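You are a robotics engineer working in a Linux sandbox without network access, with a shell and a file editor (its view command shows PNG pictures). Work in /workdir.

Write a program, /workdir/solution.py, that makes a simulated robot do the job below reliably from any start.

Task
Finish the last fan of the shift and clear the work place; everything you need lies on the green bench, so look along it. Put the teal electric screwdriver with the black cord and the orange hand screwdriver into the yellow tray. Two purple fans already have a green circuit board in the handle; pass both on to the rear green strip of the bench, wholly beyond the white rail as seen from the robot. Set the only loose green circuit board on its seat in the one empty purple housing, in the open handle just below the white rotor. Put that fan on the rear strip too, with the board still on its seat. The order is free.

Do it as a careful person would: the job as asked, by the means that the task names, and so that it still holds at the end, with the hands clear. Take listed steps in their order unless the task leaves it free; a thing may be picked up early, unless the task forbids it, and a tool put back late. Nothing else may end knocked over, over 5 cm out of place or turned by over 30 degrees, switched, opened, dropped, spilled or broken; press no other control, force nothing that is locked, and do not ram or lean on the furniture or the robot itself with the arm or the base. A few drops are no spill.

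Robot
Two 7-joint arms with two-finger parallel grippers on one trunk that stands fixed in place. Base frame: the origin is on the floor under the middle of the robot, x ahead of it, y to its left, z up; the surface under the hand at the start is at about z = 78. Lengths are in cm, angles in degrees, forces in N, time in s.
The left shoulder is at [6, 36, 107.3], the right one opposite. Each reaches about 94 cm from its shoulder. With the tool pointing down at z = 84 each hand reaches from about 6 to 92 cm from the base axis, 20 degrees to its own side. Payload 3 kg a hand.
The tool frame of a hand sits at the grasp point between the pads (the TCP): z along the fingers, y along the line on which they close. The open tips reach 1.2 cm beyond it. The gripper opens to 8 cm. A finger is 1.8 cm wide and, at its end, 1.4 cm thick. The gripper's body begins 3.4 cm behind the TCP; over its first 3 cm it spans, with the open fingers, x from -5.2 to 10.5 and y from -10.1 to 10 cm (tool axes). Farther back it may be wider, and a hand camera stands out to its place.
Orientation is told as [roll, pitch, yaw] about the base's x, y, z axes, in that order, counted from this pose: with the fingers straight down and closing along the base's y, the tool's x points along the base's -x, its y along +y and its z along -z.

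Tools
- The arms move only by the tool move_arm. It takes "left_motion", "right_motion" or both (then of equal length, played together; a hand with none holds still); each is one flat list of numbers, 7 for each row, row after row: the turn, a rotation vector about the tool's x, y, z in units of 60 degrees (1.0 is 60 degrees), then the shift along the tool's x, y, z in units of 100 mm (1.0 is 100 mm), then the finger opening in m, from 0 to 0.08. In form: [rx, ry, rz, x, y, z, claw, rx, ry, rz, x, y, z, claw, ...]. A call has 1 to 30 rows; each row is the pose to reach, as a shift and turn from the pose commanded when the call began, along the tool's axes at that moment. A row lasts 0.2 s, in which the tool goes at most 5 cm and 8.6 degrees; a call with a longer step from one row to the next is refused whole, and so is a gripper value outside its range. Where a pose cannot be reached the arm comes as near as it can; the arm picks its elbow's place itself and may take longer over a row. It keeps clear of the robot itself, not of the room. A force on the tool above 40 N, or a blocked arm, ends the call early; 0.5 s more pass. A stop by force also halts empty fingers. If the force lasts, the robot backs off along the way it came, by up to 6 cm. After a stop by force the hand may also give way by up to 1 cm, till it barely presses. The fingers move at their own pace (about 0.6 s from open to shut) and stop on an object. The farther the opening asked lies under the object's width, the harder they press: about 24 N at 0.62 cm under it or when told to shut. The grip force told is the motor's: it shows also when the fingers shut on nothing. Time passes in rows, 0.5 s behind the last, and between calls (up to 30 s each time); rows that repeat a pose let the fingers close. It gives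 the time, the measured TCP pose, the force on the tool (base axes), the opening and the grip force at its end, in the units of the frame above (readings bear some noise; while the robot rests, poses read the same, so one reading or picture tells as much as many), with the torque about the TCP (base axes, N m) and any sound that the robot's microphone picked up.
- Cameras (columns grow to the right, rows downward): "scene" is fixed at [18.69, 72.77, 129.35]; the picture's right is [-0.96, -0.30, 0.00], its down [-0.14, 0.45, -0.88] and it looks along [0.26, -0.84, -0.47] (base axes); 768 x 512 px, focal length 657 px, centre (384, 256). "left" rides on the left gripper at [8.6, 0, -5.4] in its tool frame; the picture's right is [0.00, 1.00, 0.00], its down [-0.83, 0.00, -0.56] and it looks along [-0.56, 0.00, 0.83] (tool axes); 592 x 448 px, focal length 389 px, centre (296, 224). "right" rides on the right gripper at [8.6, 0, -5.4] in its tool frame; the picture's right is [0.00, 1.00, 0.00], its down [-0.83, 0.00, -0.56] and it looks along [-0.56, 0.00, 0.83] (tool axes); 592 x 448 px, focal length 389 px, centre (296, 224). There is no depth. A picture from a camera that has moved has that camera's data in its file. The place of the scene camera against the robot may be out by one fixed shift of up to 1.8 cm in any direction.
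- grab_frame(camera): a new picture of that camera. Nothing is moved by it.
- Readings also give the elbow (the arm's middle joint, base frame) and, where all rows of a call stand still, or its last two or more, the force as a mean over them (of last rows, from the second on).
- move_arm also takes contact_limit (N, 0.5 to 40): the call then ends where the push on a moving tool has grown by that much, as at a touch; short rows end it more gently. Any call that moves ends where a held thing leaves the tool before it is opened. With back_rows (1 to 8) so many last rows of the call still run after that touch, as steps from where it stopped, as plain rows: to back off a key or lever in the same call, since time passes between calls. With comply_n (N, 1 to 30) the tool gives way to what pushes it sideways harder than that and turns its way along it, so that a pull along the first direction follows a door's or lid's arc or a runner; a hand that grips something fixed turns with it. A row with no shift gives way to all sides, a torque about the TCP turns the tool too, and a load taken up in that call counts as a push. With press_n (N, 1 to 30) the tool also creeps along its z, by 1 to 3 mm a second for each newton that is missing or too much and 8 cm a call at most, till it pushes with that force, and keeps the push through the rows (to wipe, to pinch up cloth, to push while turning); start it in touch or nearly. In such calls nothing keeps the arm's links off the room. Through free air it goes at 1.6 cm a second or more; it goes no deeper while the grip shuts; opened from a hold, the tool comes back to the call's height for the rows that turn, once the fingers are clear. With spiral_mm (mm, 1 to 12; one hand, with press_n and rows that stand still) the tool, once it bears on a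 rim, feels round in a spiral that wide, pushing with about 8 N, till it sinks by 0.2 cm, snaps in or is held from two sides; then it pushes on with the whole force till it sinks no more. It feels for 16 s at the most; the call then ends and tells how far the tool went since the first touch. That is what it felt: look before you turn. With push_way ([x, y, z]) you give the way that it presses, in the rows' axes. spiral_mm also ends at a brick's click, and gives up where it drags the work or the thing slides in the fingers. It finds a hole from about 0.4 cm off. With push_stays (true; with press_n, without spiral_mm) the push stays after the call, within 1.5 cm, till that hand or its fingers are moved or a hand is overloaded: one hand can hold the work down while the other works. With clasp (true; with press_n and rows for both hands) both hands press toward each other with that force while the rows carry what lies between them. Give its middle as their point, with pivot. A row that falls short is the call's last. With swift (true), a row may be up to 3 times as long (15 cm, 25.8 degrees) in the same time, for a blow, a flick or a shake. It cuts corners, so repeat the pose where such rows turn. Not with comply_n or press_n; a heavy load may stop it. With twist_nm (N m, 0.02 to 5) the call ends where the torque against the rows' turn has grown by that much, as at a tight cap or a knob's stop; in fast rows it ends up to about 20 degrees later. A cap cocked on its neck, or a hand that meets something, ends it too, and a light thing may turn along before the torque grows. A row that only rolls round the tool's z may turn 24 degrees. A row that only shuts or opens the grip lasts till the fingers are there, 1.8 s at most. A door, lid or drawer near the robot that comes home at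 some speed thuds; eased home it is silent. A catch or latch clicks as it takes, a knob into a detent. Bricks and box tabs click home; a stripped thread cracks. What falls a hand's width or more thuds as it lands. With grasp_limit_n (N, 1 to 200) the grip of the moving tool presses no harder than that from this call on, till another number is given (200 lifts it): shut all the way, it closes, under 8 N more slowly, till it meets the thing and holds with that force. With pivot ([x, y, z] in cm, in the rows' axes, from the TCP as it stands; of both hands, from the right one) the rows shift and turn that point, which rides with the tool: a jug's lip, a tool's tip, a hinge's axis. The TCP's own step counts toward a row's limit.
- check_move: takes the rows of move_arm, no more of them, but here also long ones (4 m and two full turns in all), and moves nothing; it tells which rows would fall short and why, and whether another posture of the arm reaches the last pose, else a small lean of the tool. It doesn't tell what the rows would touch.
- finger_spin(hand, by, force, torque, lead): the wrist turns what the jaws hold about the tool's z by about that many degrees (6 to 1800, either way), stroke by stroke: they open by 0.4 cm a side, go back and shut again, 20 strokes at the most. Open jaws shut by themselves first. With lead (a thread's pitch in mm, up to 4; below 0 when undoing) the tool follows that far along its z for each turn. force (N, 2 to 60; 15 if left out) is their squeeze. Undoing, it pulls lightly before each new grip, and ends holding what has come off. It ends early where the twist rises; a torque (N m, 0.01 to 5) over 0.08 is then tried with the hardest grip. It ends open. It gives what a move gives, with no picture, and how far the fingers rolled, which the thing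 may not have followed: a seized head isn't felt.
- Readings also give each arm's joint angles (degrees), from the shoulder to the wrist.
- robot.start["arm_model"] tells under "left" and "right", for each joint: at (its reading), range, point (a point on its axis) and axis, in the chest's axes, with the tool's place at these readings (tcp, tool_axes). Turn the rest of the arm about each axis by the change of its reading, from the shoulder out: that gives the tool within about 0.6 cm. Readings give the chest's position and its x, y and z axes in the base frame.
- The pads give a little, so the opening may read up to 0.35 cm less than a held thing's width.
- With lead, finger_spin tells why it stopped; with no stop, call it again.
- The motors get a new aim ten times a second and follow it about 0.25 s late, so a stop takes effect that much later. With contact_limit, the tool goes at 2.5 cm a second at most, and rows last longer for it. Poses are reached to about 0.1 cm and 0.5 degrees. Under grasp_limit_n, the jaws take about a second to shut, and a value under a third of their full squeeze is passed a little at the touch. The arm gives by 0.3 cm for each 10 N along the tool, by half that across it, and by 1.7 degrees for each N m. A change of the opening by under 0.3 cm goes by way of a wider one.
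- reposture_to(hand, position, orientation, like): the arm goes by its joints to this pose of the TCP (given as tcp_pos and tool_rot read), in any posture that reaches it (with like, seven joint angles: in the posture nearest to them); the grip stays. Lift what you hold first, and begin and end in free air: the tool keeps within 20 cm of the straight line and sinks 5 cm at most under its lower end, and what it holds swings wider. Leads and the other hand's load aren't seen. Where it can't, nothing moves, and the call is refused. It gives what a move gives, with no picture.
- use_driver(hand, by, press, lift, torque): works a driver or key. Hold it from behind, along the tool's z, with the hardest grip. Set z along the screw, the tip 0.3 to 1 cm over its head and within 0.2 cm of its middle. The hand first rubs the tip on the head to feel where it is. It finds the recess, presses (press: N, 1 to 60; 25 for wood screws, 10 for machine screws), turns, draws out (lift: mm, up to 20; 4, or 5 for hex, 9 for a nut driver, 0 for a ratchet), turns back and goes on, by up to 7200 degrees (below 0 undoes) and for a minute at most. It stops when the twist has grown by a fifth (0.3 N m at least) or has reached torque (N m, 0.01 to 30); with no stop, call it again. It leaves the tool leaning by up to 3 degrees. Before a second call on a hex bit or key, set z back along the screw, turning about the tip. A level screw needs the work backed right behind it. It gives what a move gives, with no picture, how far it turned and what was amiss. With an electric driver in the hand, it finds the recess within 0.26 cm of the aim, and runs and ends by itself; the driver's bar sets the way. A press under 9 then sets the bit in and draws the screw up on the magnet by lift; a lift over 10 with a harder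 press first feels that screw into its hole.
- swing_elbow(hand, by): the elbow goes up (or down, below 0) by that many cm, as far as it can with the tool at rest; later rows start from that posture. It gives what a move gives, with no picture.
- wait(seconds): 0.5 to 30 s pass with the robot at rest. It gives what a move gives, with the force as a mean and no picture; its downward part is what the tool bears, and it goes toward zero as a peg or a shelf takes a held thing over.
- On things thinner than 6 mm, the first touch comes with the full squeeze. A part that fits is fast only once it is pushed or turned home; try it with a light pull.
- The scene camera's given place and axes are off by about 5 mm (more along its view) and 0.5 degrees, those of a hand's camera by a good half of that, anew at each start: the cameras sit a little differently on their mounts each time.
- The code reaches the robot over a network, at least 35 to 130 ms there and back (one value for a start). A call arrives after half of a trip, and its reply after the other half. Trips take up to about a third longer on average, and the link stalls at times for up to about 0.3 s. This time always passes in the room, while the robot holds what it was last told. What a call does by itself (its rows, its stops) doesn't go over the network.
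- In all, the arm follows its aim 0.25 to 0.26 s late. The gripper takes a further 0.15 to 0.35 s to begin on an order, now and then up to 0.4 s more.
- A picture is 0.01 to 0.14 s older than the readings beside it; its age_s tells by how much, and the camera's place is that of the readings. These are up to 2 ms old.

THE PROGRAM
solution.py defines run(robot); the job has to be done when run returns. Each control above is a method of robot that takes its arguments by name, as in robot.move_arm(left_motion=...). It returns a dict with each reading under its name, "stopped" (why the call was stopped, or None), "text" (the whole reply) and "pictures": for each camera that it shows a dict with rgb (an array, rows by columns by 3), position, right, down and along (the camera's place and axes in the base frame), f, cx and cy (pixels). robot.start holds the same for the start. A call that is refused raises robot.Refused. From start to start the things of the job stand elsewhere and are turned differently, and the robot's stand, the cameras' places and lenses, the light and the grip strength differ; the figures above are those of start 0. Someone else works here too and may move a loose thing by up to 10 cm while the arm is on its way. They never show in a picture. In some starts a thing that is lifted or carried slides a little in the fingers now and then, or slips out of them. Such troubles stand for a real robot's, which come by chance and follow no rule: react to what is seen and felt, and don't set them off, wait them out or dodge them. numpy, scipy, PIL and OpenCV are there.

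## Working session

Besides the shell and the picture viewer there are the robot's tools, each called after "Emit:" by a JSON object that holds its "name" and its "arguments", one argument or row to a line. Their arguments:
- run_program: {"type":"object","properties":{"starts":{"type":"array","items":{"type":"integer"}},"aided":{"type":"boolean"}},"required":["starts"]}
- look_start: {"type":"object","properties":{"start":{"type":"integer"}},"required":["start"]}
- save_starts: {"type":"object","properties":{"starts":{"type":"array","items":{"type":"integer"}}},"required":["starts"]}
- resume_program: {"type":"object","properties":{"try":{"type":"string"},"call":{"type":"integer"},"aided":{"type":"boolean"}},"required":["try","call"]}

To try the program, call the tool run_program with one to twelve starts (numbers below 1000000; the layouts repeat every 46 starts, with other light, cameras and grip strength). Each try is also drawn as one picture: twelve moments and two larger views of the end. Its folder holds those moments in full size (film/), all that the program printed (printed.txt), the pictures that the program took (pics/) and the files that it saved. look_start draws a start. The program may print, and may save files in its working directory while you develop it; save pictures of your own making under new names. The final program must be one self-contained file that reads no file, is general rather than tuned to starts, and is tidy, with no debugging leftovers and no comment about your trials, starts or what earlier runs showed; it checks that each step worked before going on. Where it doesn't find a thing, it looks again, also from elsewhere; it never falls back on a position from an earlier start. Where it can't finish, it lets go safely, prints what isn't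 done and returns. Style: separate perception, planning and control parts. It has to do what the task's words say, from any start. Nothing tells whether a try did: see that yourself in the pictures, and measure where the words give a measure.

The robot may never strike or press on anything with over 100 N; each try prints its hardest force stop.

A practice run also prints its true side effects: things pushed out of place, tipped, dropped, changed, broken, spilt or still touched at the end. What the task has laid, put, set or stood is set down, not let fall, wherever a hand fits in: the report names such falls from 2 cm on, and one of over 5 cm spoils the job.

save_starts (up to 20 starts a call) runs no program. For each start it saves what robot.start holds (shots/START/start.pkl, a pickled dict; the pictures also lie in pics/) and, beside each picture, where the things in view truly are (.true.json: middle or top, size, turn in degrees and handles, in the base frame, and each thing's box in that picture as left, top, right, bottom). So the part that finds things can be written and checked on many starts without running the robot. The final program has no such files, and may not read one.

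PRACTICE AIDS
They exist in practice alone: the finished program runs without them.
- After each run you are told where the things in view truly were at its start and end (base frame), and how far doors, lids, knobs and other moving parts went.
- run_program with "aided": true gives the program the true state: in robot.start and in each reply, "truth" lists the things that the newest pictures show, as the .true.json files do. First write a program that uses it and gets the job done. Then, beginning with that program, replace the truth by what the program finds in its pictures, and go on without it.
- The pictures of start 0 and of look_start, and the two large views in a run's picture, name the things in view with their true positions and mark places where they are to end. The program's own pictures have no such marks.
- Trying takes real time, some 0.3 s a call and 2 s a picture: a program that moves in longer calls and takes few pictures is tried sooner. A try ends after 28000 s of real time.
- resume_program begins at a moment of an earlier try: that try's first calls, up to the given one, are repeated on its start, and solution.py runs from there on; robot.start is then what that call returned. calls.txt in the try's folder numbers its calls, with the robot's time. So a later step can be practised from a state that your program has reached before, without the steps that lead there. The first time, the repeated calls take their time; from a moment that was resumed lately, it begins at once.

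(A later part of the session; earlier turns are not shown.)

```bash
cd /workdir; ls; ls src; wc -l src/*; cat src/a_head.py src/b_models.py
```

```text
body.py
cal.pkl
cal0r.npy
crop.py
dev_collect.py
dv.py
geo.py
k1.py
lib0.py
mont.py
pics
runs
shots
solution.py
src
start0
summ.py
t1.py
t10.py
t11.py
t12.py
t13.py
t2.py
t3.py
t4.py
t5.py
t6.py
t7.py
t8.py
t9.py
v
a_head.py
b_models.py
c0_view.py
c1_fit.py
c2_search.py
d_plan.py
e_control.py
   84 src/a_head.py
  215 src/b_models.py
   95 src/c0_view.py
   73 src/c1_fit.py
   66 src/c2_search.py
   75 src/d_plan.py
   72 src/e_control.py
  680 total
"""Finish the last fan and clear the bench.

Lengths are in cm and angles in degrees, in the robot's base frame unless a name says otherwise.
The parts: geometry, models of the things, perception, planning, control, and the job itself.
"""
from dataclasses import dataclass, field, replace

import cv2
import numpy as np
from scipy import ndimage
from scipy.optimize import least_squares
from scipy.spatial.transform import Rotation

# ----------------------------------------------------------------------------------------------
# Geometry
# ----------------------------------------------------------------------------------------------

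BENCH_Z = 78.0
UP = np.array([0.0, 0.0, 1.0])
TOOL_DOWN = np.diag([-1.0, 1.0, -1.0])
CAMERA_OFFSET = np.array([8.6, 0.0, -5.4])
CAMERA_AXIS = np.array([-0.5616, 0.0, 0.8274])
CAMERA_LEAN = 34.17
TIP_LENGTH = 1.2


def wrap(angle):
    return (angle + 180.0) % 360.0 - 180.0


def heading(yaw):
    return np.array([np.cos(np.radians(yaw)), np.sin(np.radians(yaw)), 0.0])


@dataclass(frozen=True)
class Pose:
    """A frame: its origin, and its turn as yaw about z after pitch about y after roll about x."""
    pos: np.ndarray
    yaw: float = 0.0
    pitch: float = 0.0
    roll: float = 0.0

    @staticmethod
    def of(pos, rot):
        roll, pitch, yaw = Rotation.from_matrix(rot).as_euler("xyz", degrees=True)
        return Pose(np.array(pos, float), yaw, pitch, roll)

    @property
    def rot(self):
        return Rotation.from_euler("xyz", [self.roll, self.pitch, self.yaw], degrees=True).as_matrix()

    @property
    def tool_axes(self):
        return self.rot @ TOOL_DOWN

    @property
    def tilt(self):
        return float(np.degrees(np.arccos(np.clip(self.rot[2, 2], -1.0, 1.0))))

    def world(self, points):
        return np.asarray(points, float) @ self.rot.T + self.pos

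    def local(self, points):
        return (np.asarray(points, float) - self.pos) @ self.rot

    def __matmul__(self, other):
        return Pose.of(self.world(other.pos), self.rot @ other.rot)

    def inverse(self):
        return Pose.of(self.local(np.zeros(3)), self.rot.T)

    def shifted(self, shift):
        return replace(self, pos=self.pos + shift)

    def raised(self, height):
        return self.shifted(UP * height)

    def at_height(self, z):
        return self.raised(z - self.pos[2])


def pose(x, y, z, yaw=0.0, pitch=0.0, roll=0.0):
    return Pose(np.array([x, y, z], float), yaw, pitch, roll)


# ----------------------------------------------------------------------------------------------
# Models of the things, each in its own frame
# ----------------------------------------------------------------------------------------------

@dataclass(frozen=True)
class Patch:
    """Level points that should answer to a colour layer."""
    layer: str
    points: np.ndarray
    weight: float


@dataclass(frozen=True)
class Edge:
    """Points of an outline; the colour layer rises along their normals."""
    layer: str
    points: np.ndarray
    normals: np.ndarray


def spread(low, high, spacing):
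    count = max(1, round(abs(high - low) / spacing))
    return low + (high - low) * (np.arange(count) + 0.5) / count


def area(layer, xs, ys, z, spacing, weight=1.0):
    x, y = np.meshgrid(spread(*xs, spacing), spread(*ys, spacing))
    return Patch(layer, np.c_[x.ravel(), y.ravel(), np.full(x.size, z)], weight)


def circle_points(centre, radius, z, count, arc=(0.0, 360.0)):
    angles = np.radians(spread(*arc, (arc[1] - arc[0]) / count))
    return np.c_[centre[0] + radius * np.cos(angles), centre[1] + radius * np.sin(angles), np.full(count, z)]


def hoop(layer, centre, radius, z, count, weight=1.0, arc=(0.0, 360.0)):
    return Patch(layer, circle_points(centre, radius, z, count, arc), weight)


def line(layer, start, end, z, spacing=0.2):
    """A straight edge whose left side answers more strongly."""
    start, run = np.array(start, float), np.subtract(end, start)
    length = np.linalg.norm(run)
    points = start + np.outer(spread(0.0, 1.0, spacing / length), run)
    normal = np.array([-run[1], run[0], 0.0]) / length
    return [Edge(layer, np.c_[points, np.full(len(points), z)], np.tile(normal, (len(points), 1)))]


def box(layer, xs, ys, z, inside=1, sides="SENW", spacing=0.15):
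    """The edges of a rectangle that answers more (inside=1) or less (-1) than what is around it."""
    (x0, x1), (y0, y1) = xs, ys
    runs = {"S": ((x0, y0), (x1, y0)), "E": ((x1, y0), (x1, y1)), "N": ((x1, y1), (x0, y1)), "W": ((x0, y1), (x0, y0))}
    return [edge for side in sides for edge in line(layer, *runs[side][::inside], z, spacing)]


def ring(layer, centre, radius, z, inside=1, count=12, arc=(0.0, 360.0)):
    points = circle_points(centre, radius, z, count, arc)
    return [Edge(layer, points, inside * (np.array([*centre, z]) - points) / radius)]


@dataclass(frozen=True, eq=False)
class Model:
    """anchor is one telling point, grain how coarsely to search, outline discs (x, y, radius, top) that cover it."""
    name: str
    patches: list
    edges: list
    anchor: Patch
    grain: float
    outline: list
    rest: Pose = pose(0, 0, 0)


# A fan lies open side up on its head. x runs across the handle, y towards the head, z up from the foot.
HEAD = (0.0, 4.8)
POSTS = ((-0.139, 0.249), (0.562, -1.767))
WALL_TOP = 3.64


def handle_wall(side, low, high):
    """Both edges of the top of a handle wall, which narrows towards the handle's end."""
    outer = [(side * (2.155 + 0.0095 * y), y) for y in (low, high)][::side]
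    inner = [(x - side * 0.16, y) for x, y in outer[::-1]]
    return line("light", *outer, WALL_TOP, 0.3) + line("light", *inner, WALL_TOP, 0.3)


FAN_SHELL = [
    *handle_wall(1, -7.9, -0.8), *handle_wall(-1, -7.9, 1.6),
    *line("light", (-1.0, -8.54), (1.0, -8.54), 3.46),
    *ring("light", HEAD, 3.56, 3.58, 1, 14, (240, 300)), *ring("light", HEAD, 3.42, 3.58, -1, 14, (240, 300)),
    *box("light", (-1.0, 0.9), (-2.4, -2.245), 3.36, sides="SN"),
    *box("light", (-0.9, 0.8), (0.727, 0.88), 3.36, sides="SN"),
]
EMPTY_SEAT = [
    *(edge for post in POSTS for edge in ring("light", post, 0.262, 3.065) + ring("light", post, 0.11, 3.065, -1)),
    *box("light", (-0.28, 0.5), (-0.845, -0.125), 2.39, -1),
]
FAN = Model(
    "fan",
    patches=[
        hoop("white", HEAD, 1.0, 5.0, 8, 2.0),
        hoop("pale", HEAD, 3.2, 3.8, 16),
        area("pale", (-1.5, 1.5), (-7.8, -2.8), 3.2, 1.0, 1.5),
        area("pale", (-2.0, -1.9), (-8.0, 1.5), 3.6, 0.9), area("pale", (1.9, 2.0), (-8.0, 1.5), 3.6, 0.9),
        area("bench", (-2.8, -2.6), (-8.0, -0.5), 3.0, 0.8), area("bench", (2.6, 2.8), (-8.0, -0.5), 3.0, 0.8),
        area("bench", (-2.0, 2.0), (-9.1, -8.9), 3.0, 0.8),
        hoop("bench", HEAD, 4.4, 3.0, 10, 0.5, arc=(20, 160)),
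    ],
    edges=FAN_SHELL + EMPTY_SEAT,
    anchor=hoop("white", HEAD, 0.0, 5.0, 1),
    grain=0.8,
    outline=[(*HEAD, 4.1, 5.0), *((x, y, 1.4, 4.2) for x in (-1.0, 1.0) for y in (-7.4, -5.6, -3.8, -2.0, -0.2))],
)

# The board's frame is in the middle of its plate's upper face, with x towards the USB socket.
RINGS = ((-0.31, 1.006), (0.395, -1.004))
CHIPS = (((-1.36, -0.76), (0.44, 0.92)), ((-0.25, 0.055), (0.3, 0.585)), ((-0.66, -0.175), (-1.205, -0.905)))
SOCKETS = (((-1.584, -0.955), (-1.1, -0.1)), ((0.98, 1.585), (-1.355, -0.552)))
USB, COIL = ((0.97, 1.96), (0.19, 1.01)), ((0.28, 0.713), (-0.17, 0.785))
BOARD = Model(
    "circuit board",
    patches=[
        *(hoop("warm", centre, 0.18, 0.0, 6, 0.5) for centre in RINGS),
        *(area("warm", *socket, 0.5, 0.25, 0.7) for socket in SOCKETS),
        area("warm", (0.4, 0.6), (-0.1, 0.7), 0.15, 0.15),
        area("pale", (1.15, 1.85), (0.3, 0.9), 0.27, 0.25),
        *(area("dim", *chip, 0.1, 0.2, 0.4) for chip in CHIPS),
        area("cool", (-0.8, 0.1), (-0.75, 0.7), 0.0, 0.3, 0.7), area("cool", (0.9, 1.5), (-0.35, 0.0), 0.0, 0.2, 0.3),
        area("busy", (-1.4, 1.4), (-1.2, 1.2), 0.0, 0.5, 0.7),
        hoop("bare", (0.15, 0.0), 2.9, -0.2, 20, 2.0),
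    ],
    edges=[
        *(edge for centre in RINGS for edge in ring("light", centre, 0.24, 0.0) + ring("light", centre, 0.11, 0.0, -1)),
        *box("ungreen", *CHIPS[0], 0.05, sides="EW"), *box("ungreen", *CHIPS[1], 0.14), *box("ungreen", *CHIPS[2], 0.09),
        *(edge for socket in SOCKETS for edge in box("light", *socket, 0.525)),
        *box("ungreen", *USB, 0.27),
        *box("warmth", *COIL, 0.15),
    ],
    anchor=hoop("warm", (0.5, 0.3), 0.0, 0.15, 1),
    grain=0.25,
    outline=[(0.15, 0.0, 2.2, 1.0)],
    rest=pose(0, 0, 0.44, pitch=12.0),
)
SEAT = pose(0.169, -0.76, 3.165)

# Both screwdrivers have x towards the tip and z up from what they lie on.
ELECTRIC = Model(
    "electric screwdriver",
    patches=[
        area("teal", (2.2, 8.0), (-1.9, 0.9), 3.0, 0.9, 2.0), area("teal", (-6.0, -1.0), (1.3, 2.1), 3.0, 0.8),
        area("teal", (-6.0, -1.0), (-2.2, -1.6), 2.8, 0.8, 0.5), area("teal", (-6.8, -5.8), (-1.2, 0.8), 2.8, 0.7, 0.5),
        area("white", (-4.0, -1.2), (-0.1, 0.8), 3.8, 0.7), area("dark", (9.6, 11.0), (-1.4, 0.5), 2.8, 0.7),
        area("bench", (-6.0, 11.0), (-3.9, -3.7), 1.5, 1.0, 0.7), area("bench", (7.0, 15.0), (2.0, 2.2), 1.5, 1.0, 0.5),
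    ],
    edges=[
        *line("teal", (1.0, -2.33), (6.0, -2.25), 1.9, 0.3), *line("teal", (7.5, 1.35), (1.5, 1.5), 1.9, 0.3),
        *line("teal", (-2.0, 2.57), (-4.8, 2.55), 1.9, 0.3), *line("teal", (-5.0, -2.55), (-3.2, -2.6), 1.9, 0.3),
        *line("teal", (8.85, -1.7), (8.85, -0.9), 2.6), *line("teal", (8.85, 0.0), (8.85, 0.8), 2.6),
        *line("teal", (-7.25, 0.2), (-7.25, -1.1), 2.3),
        *box("teal", (-4.2, -0.92), (-1.0, 0.95), 3.8, -1, spacing=0.3),
    ],
    anchor=hoop("teal", (5.0, -0.45), 0.0, 3.0, 1),
    grain=1.0,
    outline=[(-10.0, 0.6, 1.9, 2.5), (-7.0, 0.3, 2.3, 3.8), *((x, 0.0, 3.1, 3.8) for x in (-4.0, -1.5, 1.0, 4.0)),
             (7.0, -0.45, 2.1, 3.7), (10.0, -0.45, 1.8, 3.4), (13.0, -0.45, 1.2, 2.5), (15.7, -0.45, 1.2, 2.2)],
)
MANUAL = Model(
    "hand screwdriver",
    patches=[
        area("orange", (-10.4, -9.2), (-1.2, 1.2), 2.2, 0.5), area("orange", (-2.3, -0.3), (-1.0, 1.0), 2.2, 0.5, 2.0),
        area("drab", (-8.6, -3.0), (-1.1, 1.1), 2.4, 0.7, 2.0), area("drab", (1.0, 8.0), (-0.1, 0.1), 1.4, 0.7, 0.5),
        area("bench", (-10.0, 8.0), (2.2, 2.4), 1.5, 1.2, 0.5), area("bench", (-10.0, 8.0), (-2.4, -2.2), 1.5, 1.2, 0.5),
    ],
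    edges=[
        *box("orange", (-2.5, -0.05), (-0.7, 0.7), 2.3, sides="W"), *line("orange", (-0.05, 0.4), (-0.05, 0.9), 1.6),
        *line("orange", (-0.05, -0.9), (-0.05, -0.4), 1.6), *line("orange", (-10.65, 0.5), (-10.65, -0.5), 1.6),
        *box("orange", (-2.3, -0.5), (-1.3, 1.3), 1.5, sides="SN"),
        *box("ungreen", (-9.5, -5.0), (-1.62, 1.62), 1.55, sides="SN", spacing=0.3),
        *box("ungreen", (0.8, 8.2), (-0.28, 0.24), 1.4, sides="SN", spacing=0.5),
    ],
    anchor=hoop("orange", (-1.3, 0.0), 0.0, 2.2, 1),
    grain=0.7,
    outline=[*((x, 0.0, 1.9, 3.2) for x in (-9.0, -6.5, -4.0, -1.5)), *((x, 0.0, 1.1, 1.8) for x in (1.0, 3.0, 5.0, 7.0, 9.0))],
)

# The tray and the box of screws have y along their length.
TRAY_FLOOR = 0.3
TRAY = Model(
    "yellow tray",
    patches=[
        *(area("yellow", (x - 0.2, x + 0.2), (-14.0, 14.0), 4.0, 2.0) for x in (-10.2, 10.2)),
        *(area("yellow", (-9.0, 9.0), (y - 0.2, y + 0.2), 4.0, 2.0) for y in (-15.2, 15.2)),
        *(area("unyellow", (x - 0.2, x + 0.2), (-14.0, 14.0), 4.0, 2.0, 0.5) for x in (-12.0, 12.0)),
        *(area("unyellow", (-9.0, 9.0), (y - 0.2, y + 0.2), 4.0, 2.0, 0.5) for y in (-17.0, 17.0)),
    ],
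    edges=[*box("yellow", (-11.0, 11.0), (-13.0, 13.0), 3.9, sides="EW", spacing=1.0),
           *box("yellow", (-8.0, 8.0), (-16.0, 16.0), 3.9, sides="SN", spacing=1.0)],
    anchor=hoop("yellow", (0.0, 0.0), 0.0, TRAY_FLOOR, 1),
    grain=2.0,
    outline=[(x, y, 2.8, 4.0) for x in np.linspace(-8.7, 8.7, 6) for y in np.linspace(-13.7, 13.7, 9)],
)
SCREW_BOX = Model(
    "box of screws",
    patches=[
        area("drab", (-4.2, 4.2), (-7.0, 7.0), 2.8, 1.2, 3.0), area("busy", (-3.5, 3.5), (-6.5, 6.5), 2.5, 1.5),
        *(area("bench", (x - 0.2, x + 0.2), (-7.0, 7.0), 2.0, 1.2, 0.5) for x in (-5.4, 5.4)),
        *(area("bench", (-4.0, 4.0), (y - 0.2, y + 0.2), 2.0, 1.2, 0.5) for y in (-8.2, 8.2)),
    ],
    edges=[],
    anchor=hoop("drab", (0.0, 0.0), 0.0, 2.8, 1),
    grain=1.5,
    outline=[(x, y, 1.7, 3.0) for x in np.linspace(-3.1, 3.1, 4) for y in np.linspace(-6.0, 6.0, 7)],
)
RAIL_HALF_WIDTH, RAIL_HEIGHT = 1.5, 0.8
```

```bash
cd /workdir; cat src/c0_view.py src/c1_fit.py src/c2_search.py
```

```text
# ----------------------------------------------------------------------------------------------
# Perception
# ----------------------------------------------------------------------------------------------

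def ramp(values, low, high):
    return np.clip((values - low) / (high - low), 0.0, 1.0)


def colour_layers(rgb):
    """For each name, how well each pixel answers to it, mostly from 0 to 1."""
    red, green, blue = cv2.split(rgb.astype(np.float32))
    light = (red + green + blue) / 3.0
    level = light + 15.0
    greenness = np.minimum(green - red, green - blue) / level
    warmth = (red - blue) / level
    mean = cv2.GaussianBlur(light, (0, 0), 1.5)
    busy = ramp(np.sqrt(cv2.GaussianBlur((light - mean) ** 2, (0, 0), 1.5)) / (mean + 15.0), 0.03, 0.12)
    bench = ramp(greenness, 0.02, 0.08)
    neutral = (1.0 - bench) * ramp(np.abs(warmth), 0.45, 0.25)
    warm = ramp(warmth, 0.0, 0.12) * ramp(greenness, 0.2, 0.1)
    yellow = ramp(warmth, 0.25, 0.6) * ramp(green / (red + 1.0), 0.72, 0.82)
    return {
        "light": light / 255.0,
        "warmth": warmth,
        "ungreen": -np.clip(greenness, -0.1, 0.25) * 3.0,
        "bench": bench,
        "bare": bench * (1.0 - busy),
        "busy": busy,
        "dark": ramp(light, 85.0, 55.0) * ramp(greenness, 0.3, 0.15),
        "pale": neutral * ramp(light, 40.0, 75.0),
        "white": neutral * ramp(light, 110.0, 160.0),
        "drab": neutral * ramp(light, 200.0, 150.0),
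        "dim": ramp(light / (cv2.GaussianBlur(light, (0, 0), 8.0) + 1.0), 1.0, 0.85),
        "warm": warm,
        "cool": 1.0 - warm,
        "yellow": yellow,
        "unyellow": 1.0 - yellow,
        "orange": ramp(warmth, 0.25, 0.5) * ramp(green / (red + 1.0), 0.82, 0.72),
        "red": ramp((red - np.maximum(green, blue)) / level, 0.25, 0.5) * ramp((green - blue) / level, 0.25, 0.15),
        "teal": ramp(-warmth, 0.3, 0.55) * ramp((blue - green) / level, 0.0, 0.1),
    }


class View:
    """One picture of a hand's camera. mount is that camera's correction: a shift, then a turn."""

    def __init__(self, picture, mount, finger_gap):
        self.rgb = np.asarray(picture["rgb"])
        self.mount = mount
        self.told_position = np.array(picture["position"], float)
        self.told_axes = Rotation.from_matrix(np.array([picture[k] for k in ("right", "down", "along")]).T).as_matrix()
        self.focal = float(picture["f"])
        self.centre = np.array([picture["cx"], picture["cy"]], float) - 0.5
        self.layers = colour_layers(self.rgb)
        self.clear = self.mask_fingers(finger_gap)

    def mask_fingers(self, gap):
        clear = np.ones(self.rgb.shape[:2], np.uint8)
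        down = np.cross(CAMERA_AXIS, [0.0, 1.0, 0.0])
        for side in (-1.0, 1.0):
            for depths, reach, half_width in (((1.3, -0.9), 1.8, 1.05), ((-0.7, -3.0), 4.6, 1.3)):
                corners = np.array([[x, side * (gap / 2 + y), z] for x in (-half_width, half_width) for z in depths
                                    for y in (-0.1, reach if z == depths[1] else 1.8)]) - CAMERA_OFFSET
                pixels = self.centre + self.focal * np.c_[corners[:, 1], corners @ down] / (corners @ CAMERA_AXIS)[:, None]
                cv2.fillConvexPoly(clear, cv2.convexHull(pixels.round().astype(np.int32)), 0)
        clear[:2], clear[-2:], clear[:, :2], clear[:, -2:] = 0, 0, 0, 0
        return clear.astype(bool)

    def camera(self, mount=None):
        mount = self.mount if mount is None else mount
        return (self.told_position + self.told_axes @ mount[:3],
                self.told_axes @ Rotation.from_rotvec(mount[3:], degrees=True).as_matrix())

    def project(self, points, mount=None):
        position, axes = self.camera(mount)
        seen = (points - position) @ axes
        return self.centre + self.focal * seen[..., :2] / np.maximum(seen[..., 2:], 0.5)

    def onto_level(self, pixels, z):
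        position, axes = self.camera()
        rays = np.c_[(pixels - self.centre) / self.focal, np.ones(len(pixels))] @ axes.T
        return position + rays * ((z - position[2]) / np.minimum(rays[:, 2], -0.05))[:, None]

    def indices(self, pixels):
        height, width = self.clear.shape
        return (np.clip(pixels[..., 1] + 0.5, 0, height - 1).astype(np.intp),
                np.clip(pixels[..., 0] + 0.5, 0, width - 1).astype(np.intp))

    def shows(self, points):
        return self.clear[self.indices(self.project(points))]

    def sample(self, layer, pixels):
        return ndimage.map_coordinates(self.layers[layer], [pixels[..., 1], pixels[..., 0]], order=1, mode="nearest")


@dataclass(frozen=True)
class Fit:
    """A thing's pose, and the share of its outline that the pictures bore out."""
    pose: Pose
    support: float


def find_edge(view, edge, place, reach):
    """Look along an edge's normals for its true place in a picture, up to reach cm either way."""
    pixels = view.project(place.world(edge.points))
    across = (view.project(place.world(edge.points + 0.01 * edge.normals)) - pixels) / 0.01
    along = view.project(place.world(edge.points + 0.01 * np.cross(UP, edge.normals))) - pixels
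    normals = along[:, ::-1] * [1.0, -1.0] / np.linalg.norm(along, axis=1, keepdims=True)
    scale = np.sum(normals * across, axis=1)
    normals *= np.sign(scale)[:, None]
    span = max(2.0, reach * float(np.median(np.abs(scale))))
    offsets = np.arange(-np.ceil(span) - 1.5, np.ceil(span) + 1.6, 0.5)
    probes = pixels[:, None] + offsets[:, None] * normals[:, None]
    profile = sum(view.sample(edge.layer, probes + side * normals[:, None, ::-1] * [1.0, -1.0]) for side in (-1, 0, 1)) / 3
    slope = ndimage.gaussian_filter1d(profile, 1.4, order=1, mode="nearest") * 2.0
    left, middle, right = slope[:, 1:-3], slope[:, 2:-2], slope[:, 3:-1]
    merit = middle * ((middle >= left) & (middle > right)) * np.exp(-0.5 * (offsets[2:-2] / span) ** 2)
    best = np.arange(len(pixels)), merit.argmax(axis=1)
    left, middle, right = left[best], middle[best], right[best]
    found = offsets[2:-2][best[1]] + 0.25 * (right - left) / np.maximum(2 * middle - left - right, 1e-6)
    seen = view.clear[view.indices(probes)].all(axis=1)
    weights = ramp(merit[best], 0.008, 0.04) * seen
    return pixels + normals * (found * (weights > 0))[:, None], normals, weights, seen


def gauss_newton_step(misses, values, weights, tolerance, expected, leeway):
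    """One step of a fit that discounts misses beyond the tolerance and leans towards expected values."""
    now = misses(values)
    jacobian = np.array([misses(values + 1e-3 * nudge) - now for nudge in np.diag(leeway)]).T / 1e-3
    weighted = jacobian.T * (weights / (1.0 + (now / tolerance) ** 2))
    step = np.linalg.solve(weighted @ jacobian + np.eye(len(values)), weighted @ now + (values - expected) / leeway)
    return values - step * leeway


FLAT = np.array([1.0, 1.0, 0.0, 1.0, 0.0, 0.0])
LEVEL = np.array([1.0, 1.0, 1.0, 1.0, 0.0, 0.0])
FREE = np.ones(6)
MOUNT_LEEWAY = np.array([0.3, 0.3, 0.3, 0.15, 0.15, 0.15])


def fit_outline(edges, views, place, freedom=FLAT, reaches=(0.25, 0.12, 0.07, 0.05), calibrate=False):
    """Bring a pose to where the edges meet the pictures; with calibrate, the camera's mount too."""
    points = np.vstack([edge.points for edge in edges])
    state = np.r_[place.pos, place.yaw, place.pitch, place.roll, views[0].mount]
    free = np.flatnonzero(np.r_[freedom, np.full(6, calibrate)])
    start, leeway = state.copy(), np.array([2.0, 2.0, 1.0, 20.0, 10.0, 10.0, *MOUNT_LEEWAY])
    start[6:] *= not calibrate

    def misses(values, matches):
        state[free] = values
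        world = pose(*state[:6]).world(points)
        return np.array([np.sum((view.project(world, state[6:] if calibrate else None) - pixels) * normals, axis=1)
                         for view, (pixels, normals, _, _) in zip(views, matches)])

    for reach in reaches:
        found = [[find_edge(view, edge, pose(*state[:6]), reach) for edge in edges] for view in views]
        matches = [[np.concatenate(part) for part in zip(*in_view)] for in_view in found]
        weights = np.array([match[2] for match in matches])
        for _ in range(3):
            state[free] = gauss_newton_step(lambda values: misses(values, matches).ravel(), state[free], weights.ravel(),
                                            max(0.5, 6.0 * reach), start[free], leeway[free])
        if calibrate:
            views[0].mount[:] = state[6:]
    borne_out = (np.abs(misses(state[free], matches)) < 1.2) & (weights > 0.2)
    seen = np.array([match[3] for match in matches])
    return Fit(pose(*state[:6]), float(borne_out.sum() / max(seen.sum(), 0.4 * seen.size)))


def agreement(model, views, places, level):
    """How well the pictures agree, from 0 to 1, with a model lying at each (x, y, yaw)."""
    points = model.rest.world(np.vstack([patch.points for patch in model.patches])).astype(np.float32)
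    cos, sin = np.cos(np.radians(places[:, 2:])), np.sin(np.radians(places[:, 2:]))
    world = np.stack(np.broadcast_arrays(places[:, :1] + cos * points[:, 0] - sin * points[:, 1],
                                         places[:, 1:2] + sin * points[:, 0] + cos * points[:, 1],
                                         level + points[:, 2]), axis=-1)
    ends = np.cumsum([len(patch.points) for patch in model.patches])
    total, seen = np.full(world.shape[:2], 0.004, np.float32), np.full(world.shape[:2], 0.01, np.float32)
    for view in views:
        near = np.flatnonzero(view.shows(world[:, ::12]).any(axis=1))
        rows, columns = view.indices(view.project(world[near]))
        clear = view.clear[rows, columns]
        values = [view.layers[patch.layer][rows[:, end - len(patch.points):end], columns[:, end - len(patch.points):end]]
                  for patch, end in zip(model.patches, ends)]
        total[near] += np.hstack(values) * clear
        seen[near] += clear
    weights = np.concatenate([np.full(len(patch.points), patch.weight / len(patch.points)) for patch in model.patches])
    return (total / seen) @ weights / weights.sum()


def seeds(model, views, level, allowed):
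    """Places (x, y, yaw) that put the model's anchor on a pixel of its colour."""
    anchor = model.rest.world(model.anchor.points[0])
    spots = []
    for view in views:
        rows, columns = np.nonzero((view.layers[model.anchor.layer] > 0.6) & view.clear)
        spots.append(view.onto_level(np.c_[columns, rows], level + anchor[2])[:, :2])
    spots = np.unique(np.round(np.vstack(spots) / model.grain), axis=0) * model.grain
    spots = spots[allowed(spots)]
    turned = [np.c_[spots - pose(0, 0, 0, yaw).world(anchor)[:2], np.full(len(spots), yaw)] for yaw in range(0, 360, 12)]
    return np.vstack(turned)


def climb(model, views, place, level):
    """The best agreement near a place, and where it is."""
    moves = np.array(np.meshgrid(*[(0.0, -1.0, 1.0)] * 3)).reshape(3, -1).T
    for size in (0.5, 0.5, 0.5, 0.25, 0.25, 0.25, 0.12, 0.12):
        places = place + moves * size * [model.grain, model.grain, 10.0]
        scores = agreement(model, views, places, level)
        place = places[scores.argmax()]
    return float(scores.max()), place


def search(model, views, allowed, count=1, level=BENCH_Z):
    """The best separate matches of a model as (agreement, pose); allowed(points) picks where to look."""
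    places = seeds(model, views, level, allowed)
    if not len(places):
        return []
    scores = np.concatenate([agreement(model, views, part, level) for part in np.array_split(places, len(places) // 3000 + 1)])
    found = []
    for _ in range(count + 4):
        if scores.max() <= 0.0:
            break
        place = places[scores.argmax()]
        found.append(climb(model, views, place, level))
        scores[(np.linalg.norm(places[:, :2] - place[:2], axis=1) < 4.0 * model.grain)
               & (np.abs(wrap(places[:, 2] - place[2])) < 40.0)] = 0.0
    matches = []
    for score, (x, y, yaw) in sorted(found, key=lambda match: -match[0]):
        place = pose(x, y, level, wrap(yaw))
        if all(np.linalg.norm(place.world(model.anchor.points) - other.world(model.anchor.points)) > 5.0 for _, other in matches):
            matches.append((score, place))
    return matches[:count]
```

```bash
cd /workdir; cat src/d_plan.py src/e_control.py dev_collect.py dv.py
```

```text
# ----------------------------------------------------------------------------------------------
# Planning
# ----------------------------------------------------------------------------------------------

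class Kinematics:
    """One arm's reach, with its elbow up."""
    MARGINS = np.array([10.0, 10.0, 10.0, 6.0, 10.0, 10.0, 10.0])
    LEAST_ELBOW_BEND = 45.0

    def __init__(self, start, side):
        model = start["arm_model"][side]
        chest, axes = np.array(start["chest position"], float), np.array(start["chest axes"], float)
        self.sense = 1.0 if side == "right" else -1.0
        self.zero = np.array(model["at"], float)
        self.limits = np.array(model["range"], float)
        self.points = np.array(model["point"]) @ axes + chest
        self.axes = np.array(model["axis"]) @ axes
        self.tcp = np.array(model["tcp"]) @ axes + chest
        self.tool_axes = (np.array(model["tool_axes"]) @ axes).T
        self.shoulder = self.points[0]

    def forward(self, joints):
        """The tool's place and axes, and its Jacobian with lengths in units of 30 cm."""
        turns = Rotation.from_rotvec(self.axes * (joints - self.zero)[:, None], degrees=True).as_matrix()
        rot, shift, points, axes = np.eye(3), np.zeros(3), [], []
        for point, axis, turn in zip(self.points, self.axes, turns):
            points.append(rot @ point + shift)
            axes.append(rot @ axis)
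            shift = shift + rot @ (point - turn @ point)
            rot = rot @ turn
        tcp, axes = rot @ self.tcp + shift, np.array(axes)
        return tcp, rot @ self.tool_axes, np.vstack([np.cross(axes, tcp - points).T / 30.0, axes.T])

    def azimuth(self, pos):
        return np.degrees(np.arctan2(pos[1] - self.shoulder[1], pos[0] - self.shoulder[0]))

    def unwound(self, tool):
        """The same pose, with its yaw counted the way round that the last joint can go."""
        middle = self.azimuth(tool.pos) - self.sense * self.limits[6].mean()
        return replace(tool, yaw=middle + wrap(tool.yaw - middle))

    def inverse(self, tool):
        azimuth, axes = self.azimuth(tool.pos), tool.tool_axes
        last = self.sense * (azimuth - self.unwound(tool).yaw)
        joints = np.array([self.sense * azimuth, 10.0, 0.0, 115.0, 0.0, 75.0, last])
        for _ in range(25):
            tcp, rot, jacobian = self.forward(joints)
            error = np.r_[(tool.pos - tcp) / 30.0, Rotation.from_matrix(axes @ rot.T).as_rotvec()]
            if np.linalg.norm(error) < 2e-3:
                return joints
            jacobian[:, 2] = 0.0
            step = jacobian.T @ np.linalg.solve(jacobian @ jacobian.T + 1e-3 * np.eye(6), error)
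            joints = joints + np.degrees(step) * min(1.0, 0.4 / np.abs(step).max())
        return None

    def slack(self, *tools):
        """The least room, in degrees, that any joint has left at these poses; below 0 if out of reach."""
        least = np.inf
        for tool in tools:
            joints = self.inverse(tool)
            if joints is None:
                return -90.0
            room = np.minimum(joints - self.limits[:, 0], self.limits[:, 1] - joints) - self.MARGINS
            least = min(least, room.min(), joints[3] - self.LEAST_ELBOW_BEND)
            if least < 0:
                break
        return least


def viewpoint(target, distance, yaw, slant=0.0):
    """The tool pose whose camera looks at a point, slant degrees off the vertical."""
    tool = pose(0, 0, 0, yaw, CAMERA_LEAN - slant)
    return tool.shifted(np.asarray(target) - tool.tool_axes @ (CAMERA_OFFSET + CAMERA_AXIS * distance))


# ----------------------------------------------------------------------------------------------
# Control
# ----------------------------------------------------------------------------------------------

class Trouble(Exception):
    """A step did not go as planned."""


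class Slipped(Trouble):
    """The held thing left the fingers."""


class Arm:
    """Moves one hand, and keeps track of where it was told to be and where it is."""

    def __init__(self, robot, side):
        self.robot, self.side = robot, side
        self.kinematics = Kinematics(robot.start, side)
        self.mount = np.zeros(6)
        self.opening = 8.0
        self.read(robot.start)
        self.aim = self.tool

    def read(self, reply):
        roll, pitch, yaw = reply[f"{self.side}_tool_rot"]
        self.tool = pose(*reply[f"{self.side}_tcp_pos"], yaw, pitch, roll)
        self.width = reply[f"{self.side}_gripper_width"]
        self.force = np.array(reply[f"{self.side}_wrist_force"], float)
        self.joints = np.array(reply[f"{self.side}_joint angles"], float)
        return reply

    def picture(self):
        reply = self.robot.grab_frame(camera=self.side)
        return View(reply["pictures"][self.side], self.mount, self.width)

    def play(self, poses, **limits):
        """Run through up to 30 poses; gives why the call was stopped, or None."""
        axes, rows = self.aim.tool_axes, []
        for tool in poses:
            turn = Rotation.from_matrix(axes.T @ tool.tool_axes).as_rotvec(degrees=True)
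            rows += [*(turn / 60.0), *((tool.pos - self.aim.pos) @ axes / 10.0), self.opening / 100.0]
        reply = self.read(self.robot.move_arm(**{f"{self.side}_motion": [float(v) for v in rows]}, **limits))
        self.aim = poses[-1]
        if reply["stopped"] or np.linalg.norm(self.aim.pos - self.tool.pos) > 1.0:
            self.aim = self.tool
        return reply["stopped"]

    def leg(self, start, goal, step, turn):
        """Evenly spaced poses from one pose to another, turning the way that the wrist allows."""
        start, goal = self.kinematics.unwound(start), self.kinematics.unwound(goal)
        first = np.array([*start.pos, start.yaw, start.pitch, start.roll])
        change = np.array([*goal.pos, goal.yaw, goal.pitch, goal.roll]) - first
        count = int(max(np.linalg.norm(change[:3]) / step, np.linalg.norm(change[3:]) / turn)) + 1
        return [pose(*(first + change * k / count)) for k in range(1, count + 1)]

    def move(self, *goals, step=4.0, turn=7.5, **limits):
        """Go through the goals in straight lines."""
        poses = []
        for goal in goals:
            poses += self.leg(poses[-1] if poses else self.aim, goal, step, turn)
        for first in range(0, len(poses), 22):
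            stopped = self.play(poses[first:first + 22], **limits)
            if stopped:
                raise Trouble(stopped)
        if np.linalg.norm(self.tool.pos - goals[-1].pos) > 1.0:
            raise Trouble("fell short")

    def fingers(self, opening, force=200):
        self.opening = opening
        self.play([self.aim] * 3, grasp_limit_n=force)

import pickle
class View:
    def __init__(s,p,m,w): s.p=p; s.w=w
def snap(arm,name):
    r=arm.robot.grab_frame(camera=arm.side); p=r['pictures'][arm.side]
    d={k:np.array(p[k]) for k in ['rgb','position','right','down','along','f','cx','cy']}
    d.update(truth=r.get('truth'),side=arm.side,width=arm.width,tool=[*arm.tool.pos,arm.tool.yaw,arm.tool.pitch,arm.tool.roll],joints=arm.joints)
    pickle.dump(d,open(name+'.pkl','wb'))
    for o in r.get('truth') or []: TR[o['name']]=o
    q=arm.kinematics.inverse(arm.tool)
    LOG.write(f"{name} {arm.side} {np.round(d['tool'],0)} q {arm.joints} ik {None if q is None else q.round(0)}\n"); LOG.flush()
TR={}
def run(robot):
    global LOG; LOG=open('log.txt','w')
    arms={s:Arm(robot,s) for s in ('left','right')}
    L,R=arms['left'],arms['right']
    park={'left':pose(42,58,112),'right':pose(42,-58,112)}
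    L.move(park['left'])
    for y in (-42,-10):
        R.move(pose(40,y,116,0,20)); snap(R,f'survey{y}')
    R.move(park['right'])
    for y in (44,16):
        L.move(pose(40,y,116,0,20)); snap(L,f'survey{y}')
    def looks(arm,name,target,views):
        for k,(dist,yaw,slant) in enumerate(views):
            for dy in (0,20,-20,40,-40,60,-60,90,-90,130,-130):
                v=viewpoint(target,dist,yaw+dy,slant)
                if arm.kinematics.slack(v)>0:
                    if k==0: arm.move(arm.aim.at_height(max(arm.aim.pos[2],94)),v.at_height(max(v.pos[2],94)))
                    arm.move(v); snap(arm,f'{name}_{arm.side[0]}{k}'); break
    for arm in (L,R):
        o=TR['current fan housing']; F=pose(*o['centre'][:2],78,o['yaw'])
        looks(arm,'fan',F.world([0,-0.5,3]),[(16,F.yaw+180,0),(16,F.yaw+90,25),(16,F.yaw,0),(16,F.yaw-90,25)])
        o=TR['circuit board']
        looks(arm,'board',o['centre'],[(18,o['yaw']+180,0),(18,o['yaw']+90,20)])
        o=TR['hand screwdriver']
        looks(arm,'hand',o['centre'],[(26,o['yaw']+90,0)])
        o=TR['electric screwdriver']
        looks(arm,'electric',o['centre'],[(26,o['yaw'],0)])
        if arm is L:
            o=TR['right finished fan housing']; F=pose(*o['centre'][:2],78.8,o['yaw'])
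            looks(arm,'done',F.world([0,-0.5,3]),[(20,F.yaw+90,10)])
        else:
            looks(arm,'tray',TR['yellow tray']['centre'],[(38,0,0)])
        arm.move(arm.aim.at_height(max(arm.aim.pos[2],100)),park[arm.side])
import pickle, glob, numpy as np, cv2, re
def runs(lo=11,hi=21): return [d for d in sorted(glob.glob('runs/*')) if lo<=int(d[5:8])<=hi]
def ld(f): return pickle.load(open(f,'rb'))
def sheet(out,ims,cols,sc=1):
    ims=[i if i.ndim==3 else np.dstack([i]*3) for i in ims]
    ims=[cv2.resize(np.ascontiguousarray(i[:,:,::-1]).astype(np.uint8),None,fx=sc,fy=sc,interpolation=cv2.INTER_AREA if sc<1 else cv2.INTER_CUBIC) for i in ims]
    h=max(i.shape[0] for i in ims); w=max(i.shape[1] for i in ims)
    ims=[cv2.copyMakeBorder(i,0,h-i.shape[0]+2,0,w-i.shape[1]+2,cv2.BORDER_CONSTANT) for i in ims]
    while len(ims)%cols: ims.append(ims[0]*0)
    cv2.imwrite(out,np.vstack([np.hstack(ims[k:k+cols]) for k in range(0,len(ims),cols)]))
import os
def build(*parts):
    g={'__name__':'dvm'}; import sys,types
    m=types.ModuleType('dvm'); sys.modules['dvm']=m
    exec(''.join(open(f'src/{p}.py').read() for p in parts),m.__dict__); return m
def T(d,name):
    for o in d['truth'] or []:
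        if o['name']==name: return o
def rectify(v,F,z,x0,x1,y0,y1,res):
    X,Y=np.meshgrid(np.arange(x0,x1,res)+res/2,np.arange(y1,y0,-res)-res/2)
    uv=v.project(F.world(np.dstack([X,Y,X*0+z]))).astype(np.float32)
    return cv2.remap(v.rgb,uv[...,0],uv[...,1],cv2.INTER_CUBIC)
def grid(im,x0,x1,y0,y1,res,g=0.5,a=.25):
    im=np.ascontiguousarray(im.astype(np.uint8)); ov=im.copy()
    for t in np.arange(np.ceil(x0/g)*g,x1,g):
        u=int(round((t-x0)/res-.5)); cv2.line(ov,(u,0),(u,im.shape[0]),(255,255,0),1); cv2.putText(im,'%g'%t,(u+2,12),0,.4,(255,255,0),1)
    for t in np.arange(np.ceil(y0/g)*g,y1,g):
        v=int(round((y1-t)/res-.5)); cv2.line(ov,(0,v),(im.shape[1],v),(255,255,0),1); cv2.putText(im,'%g'%t,(2,v-2),0,.4,(255,255,0),1)
    return cv2.addWeighted(im,1-a,ov,a,0)
```

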